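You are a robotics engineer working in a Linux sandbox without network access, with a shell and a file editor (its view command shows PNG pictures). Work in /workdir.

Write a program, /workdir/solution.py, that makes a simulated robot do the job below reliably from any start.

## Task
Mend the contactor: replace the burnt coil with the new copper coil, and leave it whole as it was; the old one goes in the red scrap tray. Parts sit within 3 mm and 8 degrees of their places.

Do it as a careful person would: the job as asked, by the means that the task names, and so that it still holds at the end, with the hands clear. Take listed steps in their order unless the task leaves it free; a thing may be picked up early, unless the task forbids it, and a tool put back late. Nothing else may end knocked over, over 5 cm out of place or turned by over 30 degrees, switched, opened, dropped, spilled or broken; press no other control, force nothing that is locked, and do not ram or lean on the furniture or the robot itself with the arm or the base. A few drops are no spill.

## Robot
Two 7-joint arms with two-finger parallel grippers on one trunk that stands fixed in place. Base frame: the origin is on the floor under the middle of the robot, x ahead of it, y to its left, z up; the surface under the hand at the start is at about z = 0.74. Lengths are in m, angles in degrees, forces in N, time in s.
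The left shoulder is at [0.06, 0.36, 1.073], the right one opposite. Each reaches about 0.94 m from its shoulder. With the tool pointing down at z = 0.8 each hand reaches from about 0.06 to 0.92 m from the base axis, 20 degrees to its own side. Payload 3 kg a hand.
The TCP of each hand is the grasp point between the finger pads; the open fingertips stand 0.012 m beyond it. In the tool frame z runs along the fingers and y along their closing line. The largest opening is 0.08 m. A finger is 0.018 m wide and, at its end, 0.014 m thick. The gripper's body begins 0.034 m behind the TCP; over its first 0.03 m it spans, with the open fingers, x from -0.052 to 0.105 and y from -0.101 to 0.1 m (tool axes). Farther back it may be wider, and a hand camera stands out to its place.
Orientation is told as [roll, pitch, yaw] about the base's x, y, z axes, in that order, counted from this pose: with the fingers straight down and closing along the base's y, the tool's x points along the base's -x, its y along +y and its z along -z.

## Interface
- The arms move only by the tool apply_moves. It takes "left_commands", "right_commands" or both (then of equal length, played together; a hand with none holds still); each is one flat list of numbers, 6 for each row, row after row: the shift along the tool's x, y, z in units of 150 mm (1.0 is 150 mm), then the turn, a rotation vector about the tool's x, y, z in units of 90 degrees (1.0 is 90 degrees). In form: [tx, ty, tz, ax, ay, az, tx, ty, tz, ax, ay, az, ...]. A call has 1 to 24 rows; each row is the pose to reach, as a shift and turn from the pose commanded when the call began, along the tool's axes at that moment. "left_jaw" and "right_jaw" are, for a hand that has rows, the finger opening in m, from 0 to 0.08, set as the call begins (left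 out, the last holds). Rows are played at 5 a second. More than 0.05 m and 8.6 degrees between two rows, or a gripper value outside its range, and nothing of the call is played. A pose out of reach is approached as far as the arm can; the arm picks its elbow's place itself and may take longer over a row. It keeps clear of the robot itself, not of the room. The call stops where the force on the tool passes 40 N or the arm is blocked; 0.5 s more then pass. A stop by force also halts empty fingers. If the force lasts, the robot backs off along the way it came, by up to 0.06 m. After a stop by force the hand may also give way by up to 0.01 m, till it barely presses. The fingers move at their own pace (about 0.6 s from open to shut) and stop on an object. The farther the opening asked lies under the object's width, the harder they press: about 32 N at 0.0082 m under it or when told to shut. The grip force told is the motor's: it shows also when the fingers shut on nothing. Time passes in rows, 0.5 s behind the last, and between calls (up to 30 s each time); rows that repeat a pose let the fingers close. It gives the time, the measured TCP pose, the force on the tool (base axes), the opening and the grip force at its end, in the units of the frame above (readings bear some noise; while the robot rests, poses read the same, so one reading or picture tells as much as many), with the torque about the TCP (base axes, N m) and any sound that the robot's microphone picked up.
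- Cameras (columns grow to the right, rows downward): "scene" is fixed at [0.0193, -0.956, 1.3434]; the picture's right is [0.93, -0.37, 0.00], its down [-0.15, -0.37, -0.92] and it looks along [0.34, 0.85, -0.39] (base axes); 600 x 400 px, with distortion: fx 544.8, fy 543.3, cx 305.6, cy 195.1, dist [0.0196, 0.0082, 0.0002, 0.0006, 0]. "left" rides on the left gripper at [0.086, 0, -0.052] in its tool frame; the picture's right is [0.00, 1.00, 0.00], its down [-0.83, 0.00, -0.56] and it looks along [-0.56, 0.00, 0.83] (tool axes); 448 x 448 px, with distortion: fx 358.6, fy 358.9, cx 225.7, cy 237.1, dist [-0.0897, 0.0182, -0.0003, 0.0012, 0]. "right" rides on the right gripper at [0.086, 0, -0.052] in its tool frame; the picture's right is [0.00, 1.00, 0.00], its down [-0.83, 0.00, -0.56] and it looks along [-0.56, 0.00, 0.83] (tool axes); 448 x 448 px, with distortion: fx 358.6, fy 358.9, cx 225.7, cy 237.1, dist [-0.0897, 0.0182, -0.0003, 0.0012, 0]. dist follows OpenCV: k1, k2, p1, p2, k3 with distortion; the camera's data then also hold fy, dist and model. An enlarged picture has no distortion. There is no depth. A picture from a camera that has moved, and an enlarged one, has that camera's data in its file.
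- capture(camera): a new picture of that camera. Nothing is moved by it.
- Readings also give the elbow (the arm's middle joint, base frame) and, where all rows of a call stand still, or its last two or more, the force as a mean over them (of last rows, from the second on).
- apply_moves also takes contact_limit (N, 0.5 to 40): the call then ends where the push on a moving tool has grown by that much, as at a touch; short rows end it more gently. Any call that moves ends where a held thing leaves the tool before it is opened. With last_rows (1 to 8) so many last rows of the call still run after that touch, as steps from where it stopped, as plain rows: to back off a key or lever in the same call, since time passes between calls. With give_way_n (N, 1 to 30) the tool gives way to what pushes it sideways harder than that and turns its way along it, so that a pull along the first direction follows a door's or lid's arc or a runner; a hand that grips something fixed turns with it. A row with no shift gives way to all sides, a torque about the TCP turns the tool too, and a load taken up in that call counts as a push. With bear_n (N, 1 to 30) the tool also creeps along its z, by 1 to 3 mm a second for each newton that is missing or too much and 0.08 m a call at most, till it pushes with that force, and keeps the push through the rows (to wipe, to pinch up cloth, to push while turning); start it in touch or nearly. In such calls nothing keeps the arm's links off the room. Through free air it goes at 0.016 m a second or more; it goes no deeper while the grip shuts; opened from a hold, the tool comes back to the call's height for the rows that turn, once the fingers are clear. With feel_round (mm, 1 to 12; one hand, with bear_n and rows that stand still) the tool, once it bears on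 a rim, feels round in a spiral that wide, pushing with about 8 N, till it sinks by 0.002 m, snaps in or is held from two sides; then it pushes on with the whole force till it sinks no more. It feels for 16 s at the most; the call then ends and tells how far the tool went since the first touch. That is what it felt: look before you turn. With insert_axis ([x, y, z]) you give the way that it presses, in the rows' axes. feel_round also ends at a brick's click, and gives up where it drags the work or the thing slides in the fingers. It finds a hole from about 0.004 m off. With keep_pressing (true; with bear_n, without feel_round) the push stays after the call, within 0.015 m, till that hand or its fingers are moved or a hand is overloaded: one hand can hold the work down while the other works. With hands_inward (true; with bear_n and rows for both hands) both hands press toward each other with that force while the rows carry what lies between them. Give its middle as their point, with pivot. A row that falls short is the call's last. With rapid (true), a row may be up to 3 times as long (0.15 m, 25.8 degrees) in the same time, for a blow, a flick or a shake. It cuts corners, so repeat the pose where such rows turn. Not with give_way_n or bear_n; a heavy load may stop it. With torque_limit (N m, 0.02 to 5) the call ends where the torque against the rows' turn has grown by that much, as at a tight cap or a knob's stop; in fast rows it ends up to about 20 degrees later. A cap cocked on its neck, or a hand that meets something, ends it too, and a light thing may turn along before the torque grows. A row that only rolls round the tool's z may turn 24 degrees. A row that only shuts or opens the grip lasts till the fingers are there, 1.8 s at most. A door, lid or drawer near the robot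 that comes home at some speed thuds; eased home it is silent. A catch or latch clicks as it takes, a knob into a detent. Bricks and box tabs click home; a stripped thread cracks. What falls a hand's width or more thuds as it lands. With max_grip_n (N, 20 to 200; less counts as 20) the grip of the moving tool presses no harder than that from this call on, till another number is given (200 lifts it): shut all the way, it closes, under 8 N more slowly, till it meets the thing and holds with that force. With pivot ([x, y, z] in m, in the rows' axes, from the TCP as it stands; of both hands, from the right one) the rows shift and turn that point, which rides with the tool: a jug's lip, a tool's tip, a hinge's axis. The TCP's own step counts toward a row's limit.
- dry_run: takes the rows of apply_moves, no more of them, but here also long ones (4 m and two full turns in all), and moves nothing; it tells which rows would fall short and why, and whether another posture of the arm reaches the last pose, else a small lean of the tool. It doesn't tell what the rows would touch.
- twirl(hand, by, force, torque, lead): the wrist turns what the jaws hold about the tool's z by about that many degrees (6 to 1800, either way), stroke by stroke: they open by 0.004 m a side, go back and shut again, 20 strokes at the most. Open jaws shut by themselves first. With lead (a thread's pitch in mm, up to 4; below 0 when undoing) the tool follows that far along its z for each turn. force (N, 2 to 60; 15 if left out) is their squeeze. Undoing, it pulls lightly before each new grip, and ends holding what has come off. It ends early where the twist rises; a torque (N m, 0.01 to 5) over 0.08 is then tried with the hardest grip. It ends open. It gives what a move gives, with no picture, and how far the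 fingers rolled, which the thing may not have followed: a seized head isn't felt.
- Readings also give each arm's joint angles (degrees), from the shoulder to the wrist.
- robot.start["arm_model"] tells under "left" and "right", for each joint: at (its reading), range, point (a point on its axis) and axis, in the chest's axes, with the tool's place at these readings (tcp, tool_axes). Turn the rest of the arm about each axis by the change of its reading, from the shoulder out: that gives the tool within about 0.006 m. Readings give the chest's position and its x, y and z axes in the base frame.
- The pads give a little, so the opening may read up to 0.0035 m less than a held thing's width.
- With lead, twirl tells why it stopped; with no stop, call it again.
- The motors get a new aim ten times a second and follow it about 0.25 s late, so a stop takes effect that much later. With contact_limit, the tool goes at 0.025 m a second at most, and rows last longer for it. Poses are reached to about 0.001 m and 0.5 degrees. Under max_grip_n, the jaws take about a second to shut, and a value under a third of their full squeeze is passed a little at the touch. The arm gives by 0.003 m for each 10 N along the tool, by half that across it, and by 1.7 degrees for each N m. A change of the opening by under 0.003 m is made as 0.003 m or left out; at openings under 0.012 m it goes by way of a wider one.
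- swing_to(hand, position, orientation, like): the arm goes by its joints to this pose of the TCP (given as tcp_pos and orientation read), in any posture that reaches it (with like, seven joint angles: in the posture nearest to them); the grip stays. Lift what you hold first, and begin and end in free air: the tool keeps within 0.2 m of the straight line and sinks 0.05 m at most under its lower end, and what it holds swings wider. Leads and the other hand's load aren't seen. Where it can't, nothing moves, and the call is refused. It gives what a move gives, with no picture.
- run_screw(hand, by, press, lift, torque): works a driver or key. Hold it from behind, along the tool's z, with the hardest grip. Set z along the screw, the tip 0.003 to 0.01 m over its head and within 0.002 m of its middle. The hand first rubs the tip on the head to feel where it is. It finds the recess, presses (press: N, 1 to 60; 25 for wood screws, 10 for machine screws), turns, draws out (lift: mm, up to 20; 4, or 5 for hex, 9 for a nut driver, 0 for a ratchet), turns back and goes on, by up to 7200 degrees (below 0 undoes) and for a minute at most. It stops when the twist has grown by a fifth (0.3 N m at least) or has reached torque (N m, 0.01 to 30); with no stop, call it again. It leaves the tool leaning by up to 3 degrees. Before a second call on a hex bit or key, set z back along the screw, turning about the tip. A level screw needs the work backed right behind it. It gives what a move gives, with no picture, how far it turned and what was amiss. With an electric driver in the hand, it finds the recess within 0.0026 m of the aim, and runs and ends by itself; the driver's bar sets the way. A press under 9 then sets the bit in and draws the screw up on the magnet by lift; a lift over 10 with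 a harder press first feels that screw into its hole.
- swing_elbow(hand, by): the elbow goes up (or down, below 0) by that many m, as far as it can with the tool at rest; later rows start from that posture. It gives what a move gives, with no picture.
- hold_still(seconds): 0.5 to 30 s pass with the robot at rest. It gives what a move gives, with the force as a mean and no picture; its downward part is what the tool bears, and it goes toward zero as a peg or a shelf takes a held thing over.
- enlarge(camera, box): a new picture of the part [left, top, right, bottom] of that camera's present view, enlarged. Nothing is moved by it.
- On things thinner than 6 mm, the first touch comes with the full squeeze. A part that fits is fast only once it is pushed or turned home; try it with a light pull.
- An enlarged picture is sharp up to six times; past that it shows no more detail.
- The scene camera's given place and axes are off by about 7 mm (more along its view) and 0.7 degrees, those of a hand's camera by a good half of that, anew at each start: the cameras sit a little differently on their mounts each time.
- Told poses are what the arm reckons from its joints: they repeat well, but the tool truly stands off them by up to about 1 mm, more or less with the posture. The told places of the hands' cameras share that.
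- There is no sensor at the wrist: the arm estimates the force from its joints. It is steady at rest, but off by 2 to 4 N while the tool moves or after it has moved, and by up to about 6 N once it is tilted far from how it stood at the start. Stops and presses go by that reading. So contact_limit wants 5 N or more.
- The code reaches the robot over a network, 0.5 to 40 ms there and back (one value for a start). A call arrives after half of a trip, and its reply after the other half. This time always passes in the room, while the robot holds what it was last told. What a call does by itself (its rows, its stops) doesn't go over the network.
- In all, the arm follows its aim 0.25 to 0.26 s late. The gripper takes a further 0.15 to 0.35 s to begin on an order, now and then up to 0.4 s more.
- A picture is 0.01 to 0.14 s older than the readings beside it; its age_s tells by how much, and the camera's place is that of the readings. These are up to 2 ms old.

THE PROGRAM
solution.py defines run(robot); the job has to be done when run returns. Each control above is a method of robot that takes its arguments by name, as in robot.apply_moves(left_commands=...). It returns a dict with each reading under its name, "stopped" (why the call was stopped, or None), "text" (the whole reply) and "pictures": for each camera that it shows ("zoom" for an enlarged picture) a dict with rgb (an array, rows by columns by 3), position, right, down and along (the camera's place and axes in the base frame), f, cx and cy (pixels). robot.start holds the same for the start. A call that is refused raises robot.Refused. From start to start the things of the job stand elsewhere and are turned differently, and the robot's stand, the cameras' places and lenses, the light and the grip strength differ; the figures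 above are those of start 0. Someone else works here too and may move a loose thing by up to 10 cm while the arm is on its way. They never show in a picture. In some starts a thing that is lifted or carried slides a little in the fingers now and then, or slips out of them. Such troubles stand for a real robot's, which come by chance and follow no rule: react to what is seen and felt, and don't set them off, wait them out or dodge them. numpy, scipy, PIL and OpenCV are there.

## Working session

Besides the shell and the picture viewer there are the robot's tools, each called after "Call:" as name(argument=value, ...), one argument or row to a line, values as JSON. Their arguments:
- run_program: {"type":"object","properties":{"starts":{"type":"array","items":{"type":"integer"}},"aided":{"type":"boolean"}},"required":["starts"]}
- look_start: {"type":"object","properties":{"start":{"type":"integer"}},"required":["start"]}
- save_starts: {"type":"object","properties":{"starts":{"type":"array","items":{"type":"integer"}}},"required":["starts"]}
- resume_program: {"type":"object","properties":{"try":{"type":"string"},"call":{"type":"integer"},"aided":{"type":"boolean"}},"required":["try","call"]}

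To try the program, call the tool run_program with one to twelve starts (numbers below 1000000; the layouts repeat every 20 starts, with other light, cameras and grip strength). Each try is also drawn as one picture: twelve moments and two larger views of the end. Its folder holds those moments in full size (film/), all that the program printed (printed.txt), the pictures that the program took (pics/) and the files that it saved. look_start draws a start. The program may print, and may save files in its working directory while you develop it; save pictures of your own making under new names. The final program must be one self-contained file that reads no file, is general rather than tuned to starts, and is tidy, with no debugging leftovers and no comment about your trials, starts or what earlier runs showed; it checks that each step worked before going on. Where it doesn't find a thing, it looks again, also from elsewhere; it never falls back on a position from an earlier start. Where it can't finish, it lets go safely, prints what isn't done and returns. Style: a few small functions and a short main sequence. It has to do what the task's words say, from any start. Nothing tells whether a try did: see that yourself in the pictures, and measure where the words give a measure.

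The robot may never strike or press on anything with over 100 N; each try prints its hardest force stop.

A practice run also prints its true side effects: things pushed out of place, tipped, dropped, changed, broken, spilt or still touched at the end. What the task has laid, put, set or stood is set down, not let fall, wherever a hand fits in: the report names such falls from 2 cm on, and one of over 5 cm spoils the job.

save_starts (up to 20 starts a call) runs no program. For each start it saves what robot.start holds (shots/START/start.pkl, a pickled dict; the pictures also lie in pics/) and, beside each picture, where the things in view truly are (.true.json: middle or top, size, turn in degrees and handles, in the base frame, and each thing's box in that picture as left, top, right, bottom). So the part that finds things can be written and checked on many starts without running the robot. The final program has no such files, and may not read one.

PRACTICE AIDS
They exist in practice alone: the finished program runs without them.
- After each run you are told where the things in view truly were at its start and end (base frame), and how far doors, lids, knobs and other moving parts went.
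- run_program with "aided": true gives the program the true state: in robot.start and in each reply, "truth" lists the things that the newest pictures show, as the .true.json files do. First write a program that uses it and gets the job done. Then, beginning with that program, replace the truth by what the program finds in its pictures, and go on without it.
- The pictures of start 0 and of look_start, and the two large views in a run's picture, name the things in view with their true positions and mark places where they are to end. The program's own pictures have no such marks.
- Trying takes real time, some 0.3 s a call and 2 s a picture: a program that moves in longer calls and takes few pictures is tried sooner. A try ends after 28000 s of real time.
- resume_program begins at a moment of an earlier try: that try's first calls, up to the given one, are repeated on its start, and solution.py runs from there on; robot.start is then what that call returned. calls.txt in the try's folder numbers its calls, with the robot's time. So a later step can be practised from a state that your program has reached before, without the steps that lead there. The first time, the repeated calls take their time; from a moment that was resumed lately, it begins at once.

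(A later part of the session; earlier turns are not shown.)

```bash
        views = [self.view_from(point, heading, 0.12 + 1.8 * thing.radius) for heading in (self.heading(), self.heading() + turn)]
        others = self.others(thing)
        match = self.lying_at(thing, views, point, thing.rests)
        if thing.pose is not None:
            match = best([match, fit(thing, views, [thing.pose, self.seat(thing)], RESTING, others)])
        askew = fit(thing, views, [match.pose], FREE, others)
        if thing is not self.tray and not (askew.coloured and askew.share > 0.68):
            places = np.r_[point[:2], BENCH + 0.05] + lattice((0.036, 0.036, 0.048), 0.003)
            askew = best([askew, fit(thing, views, search(thing, views, TUMBLES, places, others, 20), FREE, others)])
        return askew if askew.support > match.support + 0.12 * abs(match.support) else match

    def find(self, thing, views=()):
        """Finds a thing: where it was last, then round about, then anywhere on the bench."""
        last, tried = thing.pose, []
        looks = [lambda: views or [self.view_from(np.r_[last[:2, 3], BENCH], self.heading(), 0.33)],
                 lambda: self.survey(SURVEY), lambda: self.survey(FURTHER)]
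        for look in looks:
            matches = self.sightings(thing, look(), thing.rests)
            points = [match.pose[:3, 3] for match in matches if seen(match)][:3]
            if last is not None:
                points += [last[:3, 3], np.r_[self.base.pose[:2, 3], BENCH + 0.04]]
            for point in points + [match.pose[:3, 3] for match in matches[:2]]:
                if all(norm(point[:2] - other[:2]) > 0.02 for other in tried):
                    tried.append(point)
                    match = self.inspect(thing, point)
                    if seen(match):
                        flipped = last is not None and match.pose[:3, 0] @ last[:3, 0] + match.pose[:3, 1] @ last[:3, 1] < 0
                        thing.pose, thing.sure = match.pose @ HALF_TURN if flipped else match.pose, True
                        return
        raise Stuck(f"the {thing.name} is nowhere to be seen")

    def track(self, thing, view):
        """Brings a thing's pose up to date from a picture; a mishap if it is no longer about there."""
        match = follow(thing, view, self.others(thing), (0.008, 0.008, 0), UP, RESTING)
        if not seen(match):
            thing.sure = False
            raise Mishap(f"the {thing.name} is not where it was")
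        thing.pose, thing.sure = match.pose, True

    def get_bearings(self):
        """Charts the bench, finds the things, and learns how the camera sits by looking at the contactor from all round."""
        whole = closed_contactor(self.base, self.hood)
        views, matches = [], []
        for stations in (SURVEY, FURTHER):
            if not any(seen(match) and match.share > 0.65 for match in matches):
                views += self.survey(stations)
                matches = self.sightings(whole, views, whole.rests)
        if not any(seen(match) and match.share > 0.65 for match in matches):
            raise Stuck("the contactor is nowhere to be seen")
        whole.pose = moved(matches[0].pose, UP * (BENCH + whole.half[2] - matches[0].pose[2, 3]))
        self.put_together(whole)
        self.chart = Chart(views, self.others())
        good, poses = [], []
        middle = self.reach.bearing(whole.pose) - 45
        for source in views + [middle + turn for turn in (120, 40, -120, -40)]:
            view = source if source in views else self.view_from(whole.pose[:3, 3], source, 0.2)
            shapes = spun(moved(whole.pose, -whole.pose[:3, 3]), (-3, 0, 3))
            guesses = search(whole, [view], shapes, whole.pose[:3, 3] + lattice((0.024, 0.024, 0.012), 0.0015), [], 2)
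            match = fit(whole, [view], [whole.pose, *guesses], (9, 9, 9, 1, 1, 3), [])
            if match.share > 0.65:
                good.append(view)
                poses.append(match.pose)
                self.mount[:], whole.pose = solve_mount(whole, good, poses)
        if sum(view not in views for view in good) < 3:
            raise Stuck("the contactor could not be measured")
        self.put_together(whole)
        for thing in (self.tray, self.parts[0]):
            self.find(thing, views)
        self.chart = Chart(views, self.others())

    def put_together(self, whole):
        self.base.pose = moved(whole.pose, UP * (self.base.half[2] - whole.half[2]))
        for part in (self.burnt, *self.parts[1:]):
            part.pose, part.sure = self.seat(part), True

    # ---- where things are to go

    def seat(self, part):
        return moved(self.base.pose, UP * (part.seat - self.base.half[2]))

    def seated(self, part):
        seat, limit = self.seat(part), 0.0016 if part.name == "spring" else 0.002
        if part.name == "spring":
            return norm((part.pose - seat)[:3, 3]) < limit and abs(part.pose[2, 2]) > 0.995
        return not (differ(part.pose, seat, limit, 4) and differ(part.pose, seat @ HALF_TURN, limit, 4))

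    def on_base(self, part):
        """Whether a part sits in the contactor, or lies on or against it."""
        x, y, _ = (inv(self.base.pose) @ part.pose)[:3, 3]
        return abs(x) < 0.05 and abs(y) < 0.04

    def scrapped(self):
        inside = abs(carried(inv(self.tray.pose) @ self.burnt.pose, self.burnt.corners)[:, :2]) < self.tray.half[:2]
        return self.held is not self.burnt and inside.all() and tilt(self.burnt.pose) < 10

    def tray_places(self):
        floor = moved(self.tray.pose, UP * (0.004 + self.burnt.half[2] - self.tray.half[2]))
        shifts = sorted(lattice((0.02, 0.03, 0), 0.01), key=norm)
        turn = turn_between(self.tray.pose, self.burnt.pose)[2]
        return [moved(floor @ frame(shift), turn=UP * (turn + extra)) for shift in shifts for extra in (0, 30, -30, 60, -60, 90, -90, 180)]

    def bench_places(self, part, rest):
        """Places to lay a part: well clear of the other things and the bench's edges, in easy reach, and near."""
        spots = np.r_[self.base.pose[:2, 3], BENCH] + lattice((0.3, 0.39, 0), 0.015)
        out = norm(spots[:, :2] - self.reach.shoulder, axis=1)
        rooms = [np.ones(len(spots)), (self.chart.at(self.chart.room, spots) - part.radius) / 0.06, (out - 0.33) / 0.11, (0.76 - out) / 0.1]
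        for other in self.others(part):
            wanted = 0.09 if self.hood in (part, other) else 0.045
            rooms.append((norm(spots[:, :2] - other.pose[:2, 3], axis=1) - part.radius - other.radius) / wanted)
        room = np.min(rooms, 0)
        merit = room - 0.5 * norm(spots[:, :2] - part.pose[:2, 3], axis=1)
        order = [k for k in np.argsort(-merit)[:150] if room[k] > 0.2]
        yaw = turn_between(rest, part.pose)[2] if tilt(part.pose) > 45 else np.degrees(np.arctan2(part.pose[1, 0], part.pose[0, 0]))
        places = [(abs(turn) / 1500 - merit[k], k, turn) for k in order for turn in range(-150, 181, 30)]
        return [moved(rest, spots[k], UP * (yaw + turn)) for _, k, turn in sorted(places)]

    def plan(self, part, where):
        """The grip to take and the pose to put the part in: where it is to go, or else on the bench on its way there."""
        ground, every = Ground(self.chart, self.others(part)), grips(part)

        def works(pose, grip):
            return level(pose @ grip.tool) and ground.clears(pose @ grip.tool, grip) and self.reach.works_at(pose @ grip.tool)

        def first_place(places, grip, onward):
            clear = ground.clears(np.array(places) @ grip.tool, grip) if places else []
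            return next((place for place in itertools.islice(itertools.compress(places, clear), 200)
                         if works(place, grip) and any(works(place, after) for after in onward)), None)

        def choices(allowed):
            if self.held:
                return [self.grip] if self.grip_number in allowed else []
            ranked = sorted(allowed, key=lambda k: every[k].cost + abs(self.reach.twist(part.pose @ every[k].tool)) / 100)
            return itertools.islice((every[k] for k in ranked if works(part.pose, every[k])), 25)

        seats = [self.seat(part)] + ([] if part is self.hood else [self.seat(part) @ HALF_TURN])
        routes = []
        if where == "seat":
            routes.append(([0, 1], lambda: seats, None))
        elif where == "tray":
            routes.append((stages(part)[0][1], self.tray_places, None))
        for rest, able, onward in stages(part):
            if part is self.hood and rest is part.rests[0]:
                onward = [k for k in onward if self.reach.works_at(seats[0] @ every[k].tool)]
            routes.append((able, functools.partial(self.bench_places, part, rest), [every[k] for k in onward[:12]]))
        for allowed, places, onward in routes:
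            places = places()
            for grip in choices(allowed):
                place = first_place(places, grip, onward or [grip])
                if place is not None:
                    return grip, place, "bench" if onward else where
        raise Stuck(f"there is no way to take the {part.name} to the {where}")

    # ---- handling

    def take(self, part, grip):
        self.travel(moved(part.pose @ grip.tool, 0.06 * UP), jaw=opening(grip))
        for above in (0.06, 0):
            before = part.pose
            self.track(part, self.look())
            if differ(before, part.pose, 0.004 if above else 0.002, 180 if part.name == "spring" else 4):
                raise Mishap(f"the {part.name} has moved")
            if above:
                tool = part.pose @ grip.tool
                across = tool[:3, 1] * tool[2, 1]
                self.go(moved(tool, 0.035 * (UP - across)))
                self.arm.go(tool, step=0.005, wait=1, contact_limit=7)
                if differ(self.arm.pose, tool, 0.0025, 3):
                    self.doubt_near(part)
                    raise Mishap(f"something is in the way of the fingers at the {part.name}")
        self.arm.go(jaw=0, wait=7, max_grip_n=part.squeeze)
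        self.grip_number = next(k for k, other in enumerate(grips(part)) if other is grip)
        in_hand = inv(self.arm.pose) @ part.pose
        nominal = inv(grip.tool)
        self.held, self.grip = part, grip._replace(tool=inv(moved(nominal, (in_hand - nominal)[:3, 3] * (1, 0, 1))))
        self.snapped &= part is not self.hood
        self.check_grip()

    def feel_grip(self, view):
        """Sees how the held part lies in the fingers."""
        axes = self.arm.pose[:3, :3]
        match = follow(self.held, view, [], (0.008, 0, 0.008), axes[:, 1], GRIPPED, axes)
        if seen(match):
            self.held.pose, self.grip = match.pose, self.grip._replace(tool=inv(match.pose) @ self.arm.pose)

    def lower(self, place):
        """Lowers the held part till it touches, and tells how far over its place it then is."""
        self.arm.go(moved(place @ self.grip.tool, -0.002 * UP), step=0.005, contact_limit=6)
        self.check_grip()
        return (self.held.pose - place)[2, 3]

    def let_go(self):
        part, self.held = self.held, None
        self.arm.go(jaw=opening(self.grip), wait=4)
        self.go(moved(self.arm.aim, 0.06 * UP), step=0.015, wait=1)
        return part

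    def put(self, place, where):
        part = self.held
        self.travel(place @ self.grip.tool)
        view = self.look()
        self.feel_grip(view)
        if where == "tray":
            before = self.tray.pose
            self.track(self.tray, view)
            place = self.tray.pose @ inv(before) @ place
        tool = place @ self.grip.tool
        self.go(moved(tool, UP * max(self.arm.aim[2, 3] - tool[2, 3], 0)))
        short = self.lower(place)
        if short > 0.0025 and where == "seat":
            self.arm.go(wait=3, bear_n=8, feel_round=3)
            self.check_grip()
            short = (part.pose - place)[2, 3]
        if short > (0.0025 if where == "seat" else 0.005):
            self.misfits += 1
            self.doubt_near(part)
            raise Mishap(f"the {part.name} stops {short / MM:.0f} mm over its place")
        if where == "seat" and part is self.hood:
            self.press_home()
        self.misfits = 0
        self.let_go()
        part.pose = moved(place, (part.pose - place)[:3, 3] * (1, 1, 0))
        self.track(part, self.look())

    def press_home(self):
        for force in (15, 24, 30):
            self.arm.go(wait=6, bear_n=force)
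            if "snap" in self.arm.heard or "click" in self.arm.heard:
                self.snapped = True
                return

    # ---- what to do next

    def next_move(self):
        """The part to move next and where to, or None when all is done."""
        if self.held:
            part = self.held
        elif not self.scrapped():
            part = self.burnt
        else:
            part = next((p for p in self.parts if not self.seated(p) or (p is self.hood and not self.snapped)), None)
        if part is None:
            return None
        later = self.parts if part is self.burnt else self.parts[self.parts.index(part) + 1:]
        in_the_way = [p for p in later if self.on_base(p)]
        if in_the_way and not self.held:
            return max(in_the_way, key=lambda p: carried(p.pose, p.corners)[:, 2].max() + (0.01 if p is self.hood else 0)), "bench"
        if part is self.burnt:
            return part, "tray"
        ready = self.scrapped() and all(self.seated(p) for p in self.parts[:self.parts.index(part)])
        return part, "seat" if ready and not in_the_way and self.misfits < 2 else "bench"

    def in_doubt(self):
        """A thing whose place is not sure and that can be seen: of those in the contactor, only the topmost."""
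        stack = sorted((p for p in self.others(self.base) if self.on_base(p)), key=lambda p: p.pose[2, 3] + (0.04 if p is self.hood else 0))
        doubted = [t for t in self.others(self.base) if not t.sure and t not in stack[:-1]]
        if self.held:
            return self.tray if self.tray in doubted and self.held is self.burnt else None
        return min(doubted, key=lambda t: norm((t.pose - self.arm.pose)[:3, 3]), default=None)

    def step(self):
        """Does the next thing that is to be done; tells whether there was one."""
        thing = self.in_doubt()
        if thing:
            self.find(thing)
            return True
        move = self.next_move()
        if move:
            grip, place, where = self.plan(*move)
            if not self.held:
                self.take(move[0], grip)
            self.put(place, where)
        return bool(move)

    def hands_clear(self):
        if self.held:
            self.lower(moved(self.held.pose, -0.15 * UP))
            self.let_go()
        self.arm.go(moved(self.arm.aim, UP * max(0, 1.0 - self.arm.aim[2, 3])), step=0.04)


def run(robot):
    spare = Arm(robot, "right")
    spare.go(moved(spare.aim, UP * (1.13 - spare.aim[2, 3])), moved(DOWN, (0.35, -0.45, 1.13)), step=0.045)
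    job = Job(robot)
    try:
        job.get_bearings()
        for _ in range(60):
            try:
                if not job.step():
                    print("The contactor is mended and the burnt coil is in the scrap tray.")
                    break
            except Mishap as mishap:
                print(f"Trying again: {mishap}.")
                if not job.held:
                    job.arm.go(jaw=max(job.arm.gap, opening(job.grip)) if job.grip else 0.08, wait=2)
        else:
            raise Stuck("too many tries")
    except (Stuck, Mishap, robot.Refused) as reason:
        print(f"Not finished: {reason}.")
    job.hands_clear()
E
python - <<'E'
s=open('/workdir/src/a_model.py').read().replace("import itertools","import functools\nimport itertools")
open('/workdir/src/a_model.py','w').write(s)
s=open('/workdir/src/b_see.py').read()
s=s.replace('''Match = collections''','''# Turns some 20 degrees apart, for a part that lies askew; half a turn about its z is the same.
TUMBLES = [frame(turn=UP * yaw) @ frame(turn=(lean, 0, 0)) @ frame(turn=UP * spin) for lean in range(0, 181, 18)
           for yaw in np.linspace(0, 360, 1 + int(19 * np.sin(np.radians(lean))), endpoint=False) for spin in range(0, 180, 18)]

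Match = collections''',1)
open('/workdir/src/b_see.py','w').write(s)
E
cat > src/z_dev.py <<'E'


# ================================================================ development harness (not in the final program)
import pickle, time, builtins, traceback, zlib
np.set_printoptions(suppress=True, legacy='1.25')
_log = open('log.txt', 'w'); _truth = {}; _job = [None]; _t = [0]; _n = [0]; _calls = [0]; _t0 = time.process_time()
_NAME = {'hood': 'contactor hood', 'carrier': 'blue contact carrier', 'core': 'moving core', 'spring': 'return spring', 'burnt coil': 'burnt coil', 'new coil': 'copper coil', 'scrap tray': 'red scrap tray'}
def log(*a): builtins.print(f'{_t[0]:6.1f} c{_calls[0]}', *a, file=_log, flush=True)
def print(*a): log('PRINT', *a); builtins.print(*a)
def _pp(T): return f'{np.round(T[:3,3]*1000,1).tolist()} yaw {np.degrees(np.arctan2(T[1,0],T[0,0])):.1f} tilt {tilt(T):.1f}'
def _err(th, T=None):
    T = th.pose if T is None else T; t = _truth.get(_NAME.get(th.name))
    if not t: return _pp(T)
    c = t.get('centre') or t['top'][:2] + [0.755]
    return f"{_pp(T)} | err {np.round((T[:3,3]-c)*1000,1).tolist()} true yaw {t['yaw']} tilt {t.get('tilt')}"
class _Robot:
    def __init__(s, r): s.r = r; s.start = r.start; s.Refused = r.Refused; s.note(r.start)
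    def note(s, rep):
        _t[0] = rep.get('time', _t[0])
        for t in rep.get('truth') or []:
            o = _truth.get(t['name']); j = _job[0]
            if o and 'centre' in o and 'centre' not in t: continue
            held = j and j.held and _NAME[j.held.name] == t['name']
            if o and 'centre' in o and not held and np.abs(np.subtract(o['centre'], t['centre'])).max() > 0.0025 and t['name'] != 'leaflet':
                log('     truth moved', t['name'], o['centre'], '->', t['centre'], t['yaw'], t['tilt'])
            _truth[t['name']] = t
    def __getattr__(s, k):
        def call(**a):
            rep = getattr(s.r, k)(**a); _calls[0] += 1; s.note(rep)
            if k != 'enlarge':
                ex = [l[:130] for l in rep['text'].split('\n') if not l.startswith(('left', 'right', 'time', 'chest', 'stops so far', 'hardest press')) and 'changed by as much' not in l]
                if ex: log('     txt', ex, rep['left_tcp_pos'], rep['left_finger_gap'])
                q = rep['left_joint angles']
                if abs(q[2]) > 35: log('     ODD posture', q, rep['left_tcp_pos'])
            else: s.pic = rep['pictures']['zoom']
            return rep
        return call
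def _wrap(cls, name, before=None, after=None):
    f = getattr(cls, name)
    def g(*a, **k):
        if before: before(*a, **k)
        r = f(*a, **k)
        if after: after(r, *a, **k)
        return r
    setattr(cls, name, g)
def _looked(v, j):
    v.n = _n[0]; _n[0] += 1
    pickle.dump(dict(pic=j.robot.pic, mount=j.mount.copy(), tint=j.tint, tool=j.arm.pose, gap=j.arm.gap, held=j.held and j.held.name, poses={t.name: t.pose for t in j.things}, truth=dict(_truth)), open(f'v{v.n:03d}.pkl', 'wb'))
_wrap(Job, '__init__', after=lambda r, j, rb: _job.__setitem__(0, j))
_wrap(Job, 'look', after=_looked)
_wrap(Job, 'get_bearings', after=lambda r, j: (log('mount', np.round(j.mount[:3, 3] * 1000, 1), np.round(turn_between(np.eye(4), j.mount), 2), 'hood', _err(j.hood)), pickle.dump(j.chart, open('chart.pkl', 'wb')) if 0 else None))
_wrap(Job, 'plan', after=lambda r, j, p, w: log('PLAN', p.name, w, '->', r[2], 'cost', r[0].cost, _pp(r[1]), 'cpu', round(time.process_time() - _t0)))
_wrap(Job, 'find', before=lambda j, t, *a: log('FIND', t.name), after=lambda r, j, t, *a: log('  found', t.name, _err(t)))
_wrap(Job, 'inspect', after=lambda m, j, t, p: log('  inspect v%d' % (_n[0] - 1), np.round(p, 3), int(m.coloured), round(m.support), round(m.share, 2), _err(t, m.pose)))
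_wrap(Job, 'lower', after=lambda r, j, p: log('  lower short', round(r * 1000, 1), 'xy', np.round((j.held.pose - p)[:2, 3] * 1000, 1), _err(j.held)))
_follow = follow
def follow(thing, view, *a):
    m = _follow(thing, view, *a)
    log('  follow v%d' % view.n, thing.name, 'HELD' if thing is _job[0].held else '', int(m.coloured), round(m.support), round(m.share, 2), 'd', np.round((m.pose - thing.pose)[:3, 3] * 1000, 1), _err(thing, m.pose)); return m
_run = run
def run(robot):
    try: _run(_Robot(robot))
    except Exception: log(traceback.format_exc()); raise
    finally: log('END cpu', round(time.process_time() - _t0), {k: (t.get('centre'), t['yaw'], t.get('tilt')) for k, t in _truth.items() if k in _NAME.values()})
E
cat > build.sh <<'E'
#!/bin/bash
cd /workdir; cat src/a_model.py src/b_see.py src/c_plan.py src/d_job.py > core.py
if [ "$1" = final ]; then cp core.py solution.py; else cat core.py src/z_dev.py $1 > solution.py; fi
python -c "import ast;ast.parse(open('solution.py').read())" && wc -l core.py
E
chmod +x build.sh; ./build.sh; python - <<'E'
from core import *
import pickle,time
st=pickle.load(open('shots/1/start.pkl','rb')); R=Reach(st)
print(R.tool.round(3), st['left_tcp_pos'], st['left_orientation'],len(TUMBLES),len(HAND))
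for p,y,l in (((0.45,0.36,0.7526),-90,0),((0.45,0.269,0.755),-90,30),((0.45,0.36,0.755),-90,-45),((0.42,0.36,0.9),-90,0),((0.49,0.08,0.9),60,0),((0.747,-0.053,0.765),-54,0),((0.727,-0.035,0.765),-54,0)):
    t=time.time(); q=R.posture(moved(DOWN,p,UP*y)@frame(turn=(0,l,0))); print(p,y,l,None if q is None else q.round(1),round(time.time()-t,4))
base,tray,burnt,parts=make_things()
for p in parts:
    t=time.time(); g=grips(p); s=stages(p); print(p.name,len(g),g[0].tool[:3,3].round(4),g[1].cost,g[2].cost,[(len(a),len(o)) for r,a,o in s],round(time.time()-t,1))
E
```

```text
1070 core.py
[[-1.    -0.001  0.     0.612]
 [-0.001  1.     0.     0.286]
 [-0.     0.    -1.     0.996]
 [ 0.     0.     0.     1.   ]] [0.6124, 0.2863, 0.9958] [0.0, 0.0, 0.1] 1280 2052
(0.45, 0.36, 0.7526) -90 0 [ -0.   21.5  -0.  154.5  -0.    4.  -90. ] 0.002
(0.45, 0.269, 0.755) -90 30 [ 19.2  24.2   0.  141.9 -52.   36.8 -22.4] 0.0016
(0.45, 0.36, 0.755) -90 -45 [ -13.3   26.4   -0.   141.4   65.9   48.9 -164.2] 0.0019
(0.42, 0.36, 0.9) -90 0 None 0.0013
(0.49, 0.08, 0.9) 60 0 [ 33.1   9.6   0.  134.7  -0.   35.7  93.1] 0.0008
(0.747, -0.053, 0.765) -54 0 None 0.0
(0.727, -0.035, 0.765) -54 0 [ 30.6  67.1   0.   57.2  -0.   55.7 -23.4] 0.0016
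new coil 2016 [-0.     0.     0.007] 0.0 2.0 [(544, 2), (284, 26)] 0.5
spring 1152 [-0.     0.     0.007] 0.0 2.0 [(72, 2), (146, 1)] 0.3
core 864 [-0.    0.    0.02] 0.0 2.0 [(240, 2), (64, 5)] 0.2
carrier 1440 [-0.  0.  0.] 0.0 2.0 [(156, 2), (192, 5)] 0.4
hood 1720 [-0.     0.     0.023] 0.0 2.0 [(568, 2), (224, 41)] 0.4
```

```bash
cd /workdir && ls && cat build.sh && wc -l src/*.py && cat src/a_model.py
```

```text
aided1.py
build.sh
cal.pkl
core.py
exp8.py
hand.py
lib0.py
lib1.py
meas.py
mont.py
pics
pk.py
pk2.py
runs
shots
show_truth.py
solution.py
src
start0
tv.py
tv2.py
tv3.py
tv4.py
#!/bin/bash
cd /workdir; cat src/a_model.py src/b_see.py src/c_plan.py src/d_job.py > core.py
if [ "$1" = final ]; then cp core.py solution.py; else cat core.py src/z_dev.py $1 > solution.py; fi
python -c "import ast;ast.parse(open('solution.py').read())" && wc -l core.py
  196 src/a_model.py
  235 src/b_see.py
  179 src/c_plan.py
  460 src/d_job.py
   64 src/z_dev.py
 1134 total
"""Mend the contactor: take it apart, scrap the burnt coil, fit the new one and close it again.

The left arm does the work. Things are found by fitting the edges of small box models to the
hand camera's pictures, and every move is checked against a height map of the bench.
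Poses are 4 x 4 matrices in the base frame; lengths are in m and angles in degrees.
"""
import collections
import functools
import itertools

import cv2
import numpy as np
from scipy import ndimage
from scipy.optimize import least_squares
from scipy.spatial.transform import Rotation

BENCH = 0.74
MM = 0.001
UP = np.array([0.0, 0.0, 1.0])
inv = np.linalg.inv
norm = np.linalg.norm


class Mishap(Exception):
    """A step did not work; look again and go on."""


class Stuck(Exception):
    """The job cannot be finished."""


# ---------------------------------------------------------------- geometry

def frame(position=(0, 0, 0), turn=(0, 0, 0)):
    pose = np.eye(4)
    pose[:3, :3] = Rotation.from_rotvec(turn, degrees=True).as_matrix()
    pose[:3, 3] = position
    return pose


def moved(pose, shift=(0, 0, 0), turn=(0, 0, 0)):
    """The pose shifted, and turned about its own origin, along the base's axes."""
    result = frame(turn=turn) @ pose
    result[:3, 3] = pose[:3, 3] + shift
    return result


def carried(pose, points):
    """Points given in a pose's axes (or in those of a stack of poses), in the base frame."""
    return points @ pose[..., :3, :3].swapaxes(-1, -2) + pose[..., None, :3, 3]


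def turn_between(a, b):
    return Rotation.from_matrix(b[..., :3, :3] @ a[..., :3, :3].swapaxes(-1, -2)).as_rotvec(degrees=True)


def tilt(pose):
    """How far a pose's z axis is from pointing up."""
    return np.degrees(np.arccos(pose[..., 2, 2].clip(-1, 1)))


def differ(a, b, shift, turn):
    return norm(a[:3, 3] - b[:3, 3]) > shift or norm(turn_between(a, b)) > turn


def grid(*axes):
    return np.stack(np.meshgrid(*axes, indexing="ij"), -1).reshape(-1, len(axes))


def lattice(reach, step):
    """Points about the origin, out to the given reach along x, y and z."""
    return grid(*[np.arange(-round(r / step), round(r / step) + 1) * step for r in reach])


def spun(pose, angles, axis=UP):
    return [moved(pose, turn=axis * angle) for angle in angles]


def box(half_x, half_y, foot, top, x=0, y=0):
    """A box as its low and high corner, from sizes in mm."""
    return MM * np.array([[x - half_x, y - half_y, foot], [x + half_x, y + half_y, top]])


def corners(solid):
    return grid(*solid.T)


def skin(solid, step):
    """Points spread over the faces of a box."""
    points = grid(*[np.linspace(a, b, int((b - a) / step) + 2) for a, b in solid.T])
    return points[((points == solid[0]) | (points == solid[1])).any(1)]


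def box_edges(solid):
    return [(a, b) for a, b in itertools.combinations(np.unique(corners(solid), axis=0), 2) if (a != b).sum() == 1]


def circle_edges(radius, z, x=0, y=0):
    angles = np.linspace(0, 2 * np.pi, int(2.5 * radius) + 4)
    points = MM * np.c_[x + radius * np.cos(angles), y + radius * np.sin(angles), np.full_like(angles, z)]
    return list(zip(points, points[1:]))


def hidden(points, eye, solids, pose):
    """Which points the boxes at that pose hide from the eye."""
    start = carried(inv(pose), points)[:, None]
    ray = carried(inv(pose), eye[None]) - start + 1e-12
    a, b = (solids[:, 0] + 1e-4 - start) / ray, (solids[:, 1] - 1e-4 - start) / ray
    return (np.minimum(a, b).max(2).clip(0) < np.maximum(a, b).min(2).clip(None, 1)).any(1)


# ---------------------------------------------------------------- the things

GREEN, BLUE, RED, COPPER, GREY = range(5)


class Thing:
    """A rigid thing, drawn from its foot up with x along its length; its pose is that of its middle.

    solids: boxes that it fills. edges: lines that show on it. colours: the least share of it
    that shows in each of its colours. seat: height of its foot over the bench when fitted. grip: height of the TCP over its foot.
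    rests: its own directions that can point down when it lies still.
    """

    def __init__(self, name, colours, solids, edges, seat=0, grip=0, squeeze=40, rests=()):
        solids = np.array(solids)
        self.half = (solids[:, 1].max(0) - solids[:, 0].min(0)) / 2
        middle = self.half * UP
        self.name, self.colours, self.squeeze = name, colours, squeeze
        self.solids = solids - middle
        self.corners = np.vstack([corners(solid) for solid in self.solids])
        self.seat, self.grip = seat * MM + middle[2], grip * MM - middle[2]
        points, tangents = [], []
        for a, b in edges:
            count = max(1, round(norm(b - a) / 0.0025))
            points += [a + (b - a) * (i + 0.5) / count - middle for i in range(count)]
            tangents += [(b - a) / norm(b - a)] * count
        self.points, self.tangents = np.array(points), np.array(tangents)
        self.rests = [self.resting(down) for down in ((0, 0, -1), *rests)]
        self.radius = norm(self.half[:2])
        self.pose, self.sure = None, False

    def resting(self, down):
        """Its pose over the origin when it lies with that direction down."""
        rest = frame(turn=Rotation.align_vectors([-UP], [down])[0].as_rotvec(degrees=True))
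        return moved(rest, -UP * carried(rest, self.corners)[:, 2].min())


def outlines(*boxes):
    return [edge for solid in boxes for edge in box_edges(solid)]


def make_things():
    """The fixed base, the tray, the burnt coil, and the parts in the order in which they are fitted."""
    sides = (-1, 1)
    on_sides = [(0, 1, 0), (1, 0, 0)]
    plate = [box(57.4, 39.4, 0, 3), box(38.7, 27.7, 3, 12), box(34, 23, 12, 19), box(6, 8, 19, 34)]
    plate += [box(4, 8, 19, 34, x=24 * s) for s in sides]
    tray = [box(55, 65, 0, 4)] + [box(1.5, 65, 4, 30, x=53.5 * s) for s in sides]
    tray += [box(55, 1.5, 4, 30, y=63.5 * s) for s in sides]
    flanges = [box(17.9, 19.9, 0, 3), box(17.9, 19.9, 25, 28)]
    coil_edges = outlines(*flanges, box(6.5, 8.5, 0, 0), box(6.5, 8.5, 28, 28))
    coil_edges += [edge for a in sides for b in sides for edge in circle_edges(2, 28, 14 * a, 16 * b)]
    coil = dict(solids=flanges + [box(16, 18, 3, 25)], edges=coil_edges, seat=19, grip=21, rests=on_sides + [UP])
    spring = [box(13, 4, 0, 14), box(4, 13, 0, 14), box(9.2, 9.2, 0, 14)]
    spring_edges = circle_edges(13, 13) + circle_edges(11, 14) + circle_edges(13, 1)
    core = [box(28, 8, 22, 34), box(6, 8, 0, 22)] + [box(4, 8, 0, 22, x=24 * s) for s in sides]
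    carrier = [box(31.7, 14.9, 0, 16), box(5, 4, 16, 28)]
    carrier_marks = [box(3, 14, 17.2, 17.2, x=x) for x in (-24, -13, 13, 24)] + [box(28.5, 8.5, 0, 0)]
    hood = [box(37.7, 26.7, 0, 80)]
    hood_marks = [box(35, 6, 80.4, 80.4, y=19 * s) for s in sides] + [box(7.5, 6.5, 80, 80)]
    return (
        Thing("base", {GREY: 0.5}, plate, outlines(*plate)),
        Thing("scrap tray", {RED: 0.3}, tray, outlines(box(54.3, 64.3, 1, 1), box(54, 64, 29, 29))),
        Thing("burnt coil", {GREY: 0.3}, **coil),
        [Thing("new coil", {COPPER: 0.02, GREY: 0.1}, **coil),
         Thing("spring", {GREY: 0.15}, spring, spring_edges, 47, 14, 20, on_sides[:1]),
         Thing("core", {GREY: 0.15}, core, outlines(*core), 39, 37, 40, on_sides + [UP]),
         Thing("carrier", {BLUE: 0.25, COPPER: 0}, carrier, outlines(*carrier, *carrier_marks), 67, 14, 25,
               on_sides + [(0, 0.68, 0.73), (0.41, 0, 0.91)]),
         Thing("hood", {GREY: 0.6}, hood, outlines(*hood, *hood_marks), 12, 63, 40, on_sides + [UP])])


def closed_contactor(base, hood):
    """The base and the hood as one thing."""
    solids = [*(base.solids[:2] + base.half * UP), *(hood.solids + hood.seat * UP)]
    marks = [box(35, 6, 92.4, 92.4, y=19 * s) for s in (-1, 1)] + [box(7.5, 6.5, 92, 92)]
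    return Thing("contactor", {GREY: 0.6, BLUE: 0.002}, solids, outlines(*solids, *marks))


def fingers(gap):
    """The two fingers as boxes in the tool's axes."""
    half = gap / 2 / MM
    return np.array([solid for s in (-1, 1) for solid in (box(9, 7, -7, 12, y=s * (half + 7)),
                                                          box(11, 13, -36, -7, y=s * (half + 14)))])
```

```bash
cd /workdir && cat src/b_see.py
```

```text
# ---------------------------------------------------------------- seeing

# How far a fit may stray: mm along, and degrees about, three axes.
STAYED = (1.5, 1.5, 0.4, 0.2, 0.4, 3)
RESTING = (9, 9, 0.2, 0.1, 0.1, 9)
GRIPPED = (3, 1, 3, 0.2, 3, 0.5)
FREE = (9, 9, 9, 15, 15, 15)

# Turns some 20 degrees apart, for a part that lies askew; half a turn about its z is the same.
TUMBLES = [frame(turn=UP * yaw) @ frame(turn=(lean, 0, 0)) @ frame(turn=UP * spin) for lean in range(0, 181, 18)
           for yaw in np.linspace(0, 360, 1 + int(19 * np.sin(np.radians(lean))), endpoint=False) for spin in range(0, 180, 18)]

Match = collections.namedtuple("Match", "coloured support share pose")


def placed(things):
    return [(thing.solids, thing.pose) for thing in things]


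class View:
    """One picture of the hand camera, with its colours sorted and its edges brought out."""

    def __init__(self, picture, mount, riders):
        self.mount = mount      # the camera's error on its mount, shared by all views
        self.riders = riders    # the fingers and what they hold: pairs of boxes and their pose
        self.told = frame(picture["position"])
        self.told[:3, :3] = np.c_[picture["right"], picture["down"], picture["along"]]
        self.f, self.centre = picture["f"], np.array([picture["cx"], picture["cy"]])
        self.rgb = picture["rgb"].astype(np.float32) + 4
        self.size = np.array(self.rgb.shape[1::-1])
        soft = cv2.GaussianBlur(np.sqrt(self.rgb), (0, 0), 0.8)
        self.slope = (cv2.Sobel(soft, -1, 1, 0) + 1j * cv2.Sobel(soft, -1, 0, 1)) / 8
        self.faint = max(0.15, 2.5 * np.median(norm(self.slope, axis=2)))
        self.lines = (self.slope ** 2).sum(2)
        self.power = (abs(self.slope) ** 2).sum(2)
        self.tint = np.log(cv2.GaussianBlur(self.rgb, (0, 0), 1.2))
        self.tint = self.tint[..., [0, 2]] - self.tint[..., 1:2]

    def sort_colours(self, bench_tint):
        red, blue = np.moveaxis(self.tint - bench_tint, 2, 0)
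        kinds = [np.hypot(red, blue) < 0.1, (blue > 0.3) & (red < 0.1), (red > 0.5) & (blue < -0.2), red > 0.7]
        self.colour = np.select(kinds, [GREEN, BLUE, COPPER, RED], GREY)

    @property
    def camera(self):
        return self.told @ self.mount

    def project(self, points):
        seen = carried(inv(self.camera), points)
        return seen[..., :2] / seen[..., 2:].clip(0.01) * self.f + self.centre

    def on_level(self, pixel, z):
        """Where a pixel's ray meets that height."""
        camera = self.camera
        ray = camera[:3, :3] @ np.r_[(pixel - self.centre) / self.f, 1]
        return camera[:3, 3] + ray * (z - camera[2, 3]) / ray[2]

    def at(self, image, pixels):
        """An image's values at these pixels; zero outside it."""
        column, row = np.moveaxis(np.rint(pixels).clip(-1, self.size).astype(int) + 1, -1, 0)
        return np.pad(image, 1)[row, column]

    def edges(self, thing, pose, others=()):
        """The points of a thing's edges that show: their places, pixels, normals and weights.

        A normal is a complex number, one pixel long, or longer where the edge is very near.
        """
        points, tangents = carried(pose, thing.points), thing.tangents @ pose[:3, :3].T
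        eye = self.camera[:3, 3]
        pixels = self.project(points)
        along = (self.project(points + tangents * 1e-4) - pixels) @ [1, 1j] + 1e-12
        weights = norm(np.cross(tangents, points - eye), axis=1) / norm(points - eye, axis=1)
        shown = (weights > 0.3) & ((pixels > 3) & (pixels < self.size - 4)).all(1)
        for solids, place in [(thing.solids, pose)] + self.in_front(thing) + placed(others):
            shown &= ~hidden(points, eye, solids, place)
        coarseness = (0.4 * MM * self.f / norm(points - eye, axis=1)).clip(1)
        return points[shown], pixels[shown], (1j * along / abs(along) * coarseness)[shown], weights[shown]

    def in_front(self, thing):
        return [rider for rider in self.riders if rider[0] is not thing.solids]

    def cover(self, placed, margin=0):
        """The pixels that boxes cover, from pairs of boxes and their pose."""
        mask = np.zeros(self.rgb.shape[:2], np.uint8)
        for solids, pose in placed:
            for solid in solids:
                outline = self.project(carried(pose, corners(solid))).clip(-5000, 5000)
                cv2.fillConvexPoly(mask, cv2.convexHull(np.rint(outline).astype(np.int32)), 1)
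        return cv2.dilate(mask, np.ones((2 * margin + 1,) * 2, np.uint8)) > 0

    def unclaimed(self, others):
        """1 where no edge of the other things runs, else 0."""
        mask = np.ones(self.rgb.shape[:2], np.uint8)
        for other in others:
            points, pixels, normals, _ = self.edges(other, other.pose, [o for o in others if o is not other])
            reach = 0.0013 * self.f / norm(points - self.camera[:3, 3], axis=1) / abs(normals)
            for pixel, half in zip(pixels, np.c_[-normals.imag, normals.real] * reach[:, None]):
                cv2.line(mask, *[tuple(np.rint(pixel + s * half).astype(int).tolist()) for s in (-1, 1)], 0, 3)
        return mask

    def nearest_edges(self, pixels, normals, reach):
        """How far along each normal the nearest clear edge lies, and how clear it is (0 to 1)."""
        offsets = np.arange(-reach - 0.5, reach + 0.75, 0.5)
        places = (pixels @ [1, 1j])[:, None] + normals[:, None] * offsets
        lines, power = (ndimage.map_coordinates(a, [places.imag, places.real], order=1, mode="nearest")
                        for a in (self.lines, self.power))
        across = (lines * (normals.conj() / normals)[:, None]).real
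        clear = across.clip(0) / (power + self.faint ** 2)
        peak = (across[:, 1:-1] > across[:, :-2]) & (across[:, 1:-1] >= across[:, 2:])
        liking = peak * clear[:, 1:-1] * across[:, 1:-1].clip(0) ** 0.2 * np.exp(-(offsets[1:-1] / reach) ** 2)
        rows, best = np.arange(len(pixels)), liking.argmax(1) + 1
        left, middle, right = (across[rows, best + k] for k in (-1, 0, 1))
        fine = 0.25 * (right - left) / (2 * middle - left - right).clip(1e-9)
        return offsets[best] + fine.clip(-0.25, 0.25), clear[rows, best] * peak[rows, best - 1]


def search(thing, views, shapes, places, others, count):
    """The few best poses among those made of every shape (a pose about the origin) at every place."""
    middle = places.mean(0)
    scores = np.zeros((len(shapes), len(places)))
    for view in views:
        free = view.unclaimed(others)
        blur = max(1.3, 0.6 * MM * view.f / norm(middle - view.camera[:3, 3]))
        lines, power = (ndimage.gaussian_filter(image * free, blur) for image in (view.lines, view.power))
        field = lines / (power + view.faint ** 2)
        shifts = 2 * np.rint((view.project(places) - view.project(middle[None])) / 2)
        shifts, spread = np.unique(shifts, axis=0, return_inverse=True)
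        for k, shape in enumerate(shapes):
            _, pixels, normals, weights = view.edges(thing, moved(shape, middle))
            match = (view.at(field, pixels[:, None] + shifts) * (normals.conj() / normals)[:, None]).real
            scores[k] += (weights @ (match - 0.2))[spread.ravel()]
    found = []
    for k in np.argsort(-scores.max(1)):
        pose = moved(shapes[k], places[scores[k].argmax()])
        if all(differ(pose, other, 0.005, 12) for other in found):
            found.append(pose)
        if len(found) == count:
            break
    return found


def refine(thing, views, guess, slack, others, axes=np.eye(3)):
    """Fits the edges; slack is how far the pose may stray along (mm) and about (degrees) each of the axes."""
    slack = np.r_[np.multiply(slack[:3], MM), np.radians(slack[3:])]
    change = np.zeros(6)
    pose = guess
    for reach in (6, 5, 4, 3, 2.5, 2):
        slopes, misses, trust = [], [], []
        for view in views:
            points, pixels, normals, weights = view.edges(thing, pose, others)
            miss, clear = view.nearest_edges(pixels, normals, reach)
            push = np.stack([((view.project(points + 1e-4 * a) - pixels) @ [1, 1j] / normals).real / 1e-4 for a in axes.T], 1)
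            slopes.append(np.c_[push, np.cross((points - pose[:3, 3]) @ axes, push)] * slack)
            misses.append(miss)
            trust.append(clear * weights)
        slopes, misses, trust = np.vstack(slopes), np.concatenate(misses), np.concatenate(trust)
        step = np.zeros(6)
        for _ in range(4):
            weighted = slopes.T * trust / (1 + ((misses - slopes @ step) / (reach / 3)) ** 2) / 2
            step = np.linalg.solve(weighted @ slopes + np.eye(6), weighted @ misses - change)
        change += step
        pose = moved(guess, axes @ (change * slack)[:3], axes @ np.degrees(change * slack)[3:])
    return pose


def rate(thing, views, pose, others):
    """Whether a thing's colours show at a pose, how much edge speaks for it, and what share of its edges."""
    support, weight, colours = 0, 1e-9, np.zeros(5)
    for view in views:
        _, pixels, normals, weights = view.edges(thing, pose, others)
        miss, clear = view.nearest_edges(pixels, normals, 2.5)
        weights = weights * view.at(view.unclaimed(others), pixels)
        support += weights @ (clear * np.exp(-(miss / 1.8) ** 2))
        weight += weights.sum()
        shape = view.cover([(thing.solids, pose)]) & ~view.cover(view.in_front(thing))
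        colours += np.bincount(view.colour[shape], minlength=5)
    coloured = all(colours[kind] >= least * colours.sum() for kind, least in thing.colours.items())
    return Match(coloured, support - 0.3 * weight, support / max(weight, 15), pose)


def best(matches):
    return max(matches, key=lambda match: match[:2])


def fit(thing, views, guesses, slack, others, axes=np.eye(3)):
    """The best match that any of the guesses leads to."""
    return best([rate(thing, views, refine(thing, views, guess, slack, others, axes), others) for guess in guesses])


def follow(thing, view, others, reach, spin, slack, axes=np.eye(3)):
    """The best match near a thing's last pose. Unless another is clearly better, it has stayed as it was."""
    stayed = fit(thing, [view], [thing.pose], np.minimum(slack, STAYED), others, axes)
    shapes = spun(moved(thing.pose, -thing.pose[:3, 3]), range(-12, 13, 3), spin)
    guesses = search(thing, [view], shapes, thing.pose[:3, 3] + lattice(reach, MM) @ axes.T, others, 3)
    shifted = fit(thing, [view], guesses, slack, others, axes)
    return shifted if shifted.support > stayed.support + 0.08 * abs(stayed.support) else stayed


def seen(match):
    return match.coloured and match.share > 0.5


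def blobs(thing, view, others, count):
    """Where patches of a thing's size and colours lie that nothing known accounts for."""
    known = view.cover(placed(others), 2)
    blind = view.cover(view.riders, 8)
    own = np.isin(view.colour, list(thing.colours)) & ~known & ~blind
    width = thing.half.mean() * view.f / (view.camera[2, 3] - BENCH)
    standing_out = ndimage.gaussian_filter(np.float32(own), 0.6 * width) - ndimage.gaussian_filter(np.float32(own | blind), 1.3 * width)
    rows, columns = np.nonzero((standing_out == ndimage.maximum_filter(standing_out, int(2 * width))) & (standing_out > 0.05))
    best = np.argsort(-standing_out[rows, columns])[:count]
    return [view.on_level(np.array([columns[k], rows[k]]), BENCH + thing.half[2]) for k in best]


def solve_mount(whole, views, poses):
    """The camera's error on its mount and the contactor's pose, from how it looks in several views."""
    looks = [view.project(carried(pose, whole.corners)) for view, pose in zip(views, poses)]
    slack = np.array([5 * MM] * 3 + [0.4] * 3 + [1, 1, 90])

    def unpack(x):
        x = x * slack
        return frame(x[:3], x[3:6]), moved(whole.pose, (x[6], x[7], 0), UP * x[8])

    def misses(x):
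        mount, pose = unpack(x)
        errors = [x]
        for view, look in zip(views, looks):
            seen = carried(inv(view.told @ mount) @ pose, whole.corners)
            error = (seen[:, :2] - (look - view.centre) / view.f * seen[:, 2:]) / MM
            errors += [error.mean(0) / 0.5, (error - error.mean(0)).ravel() / 0.2 / len(error) ** 0.5]
        return np.concatenate(errors)

    return unpack(least_squares(misses, np.zeros(9), loss="soft_l1", f_scale=3).x)
```

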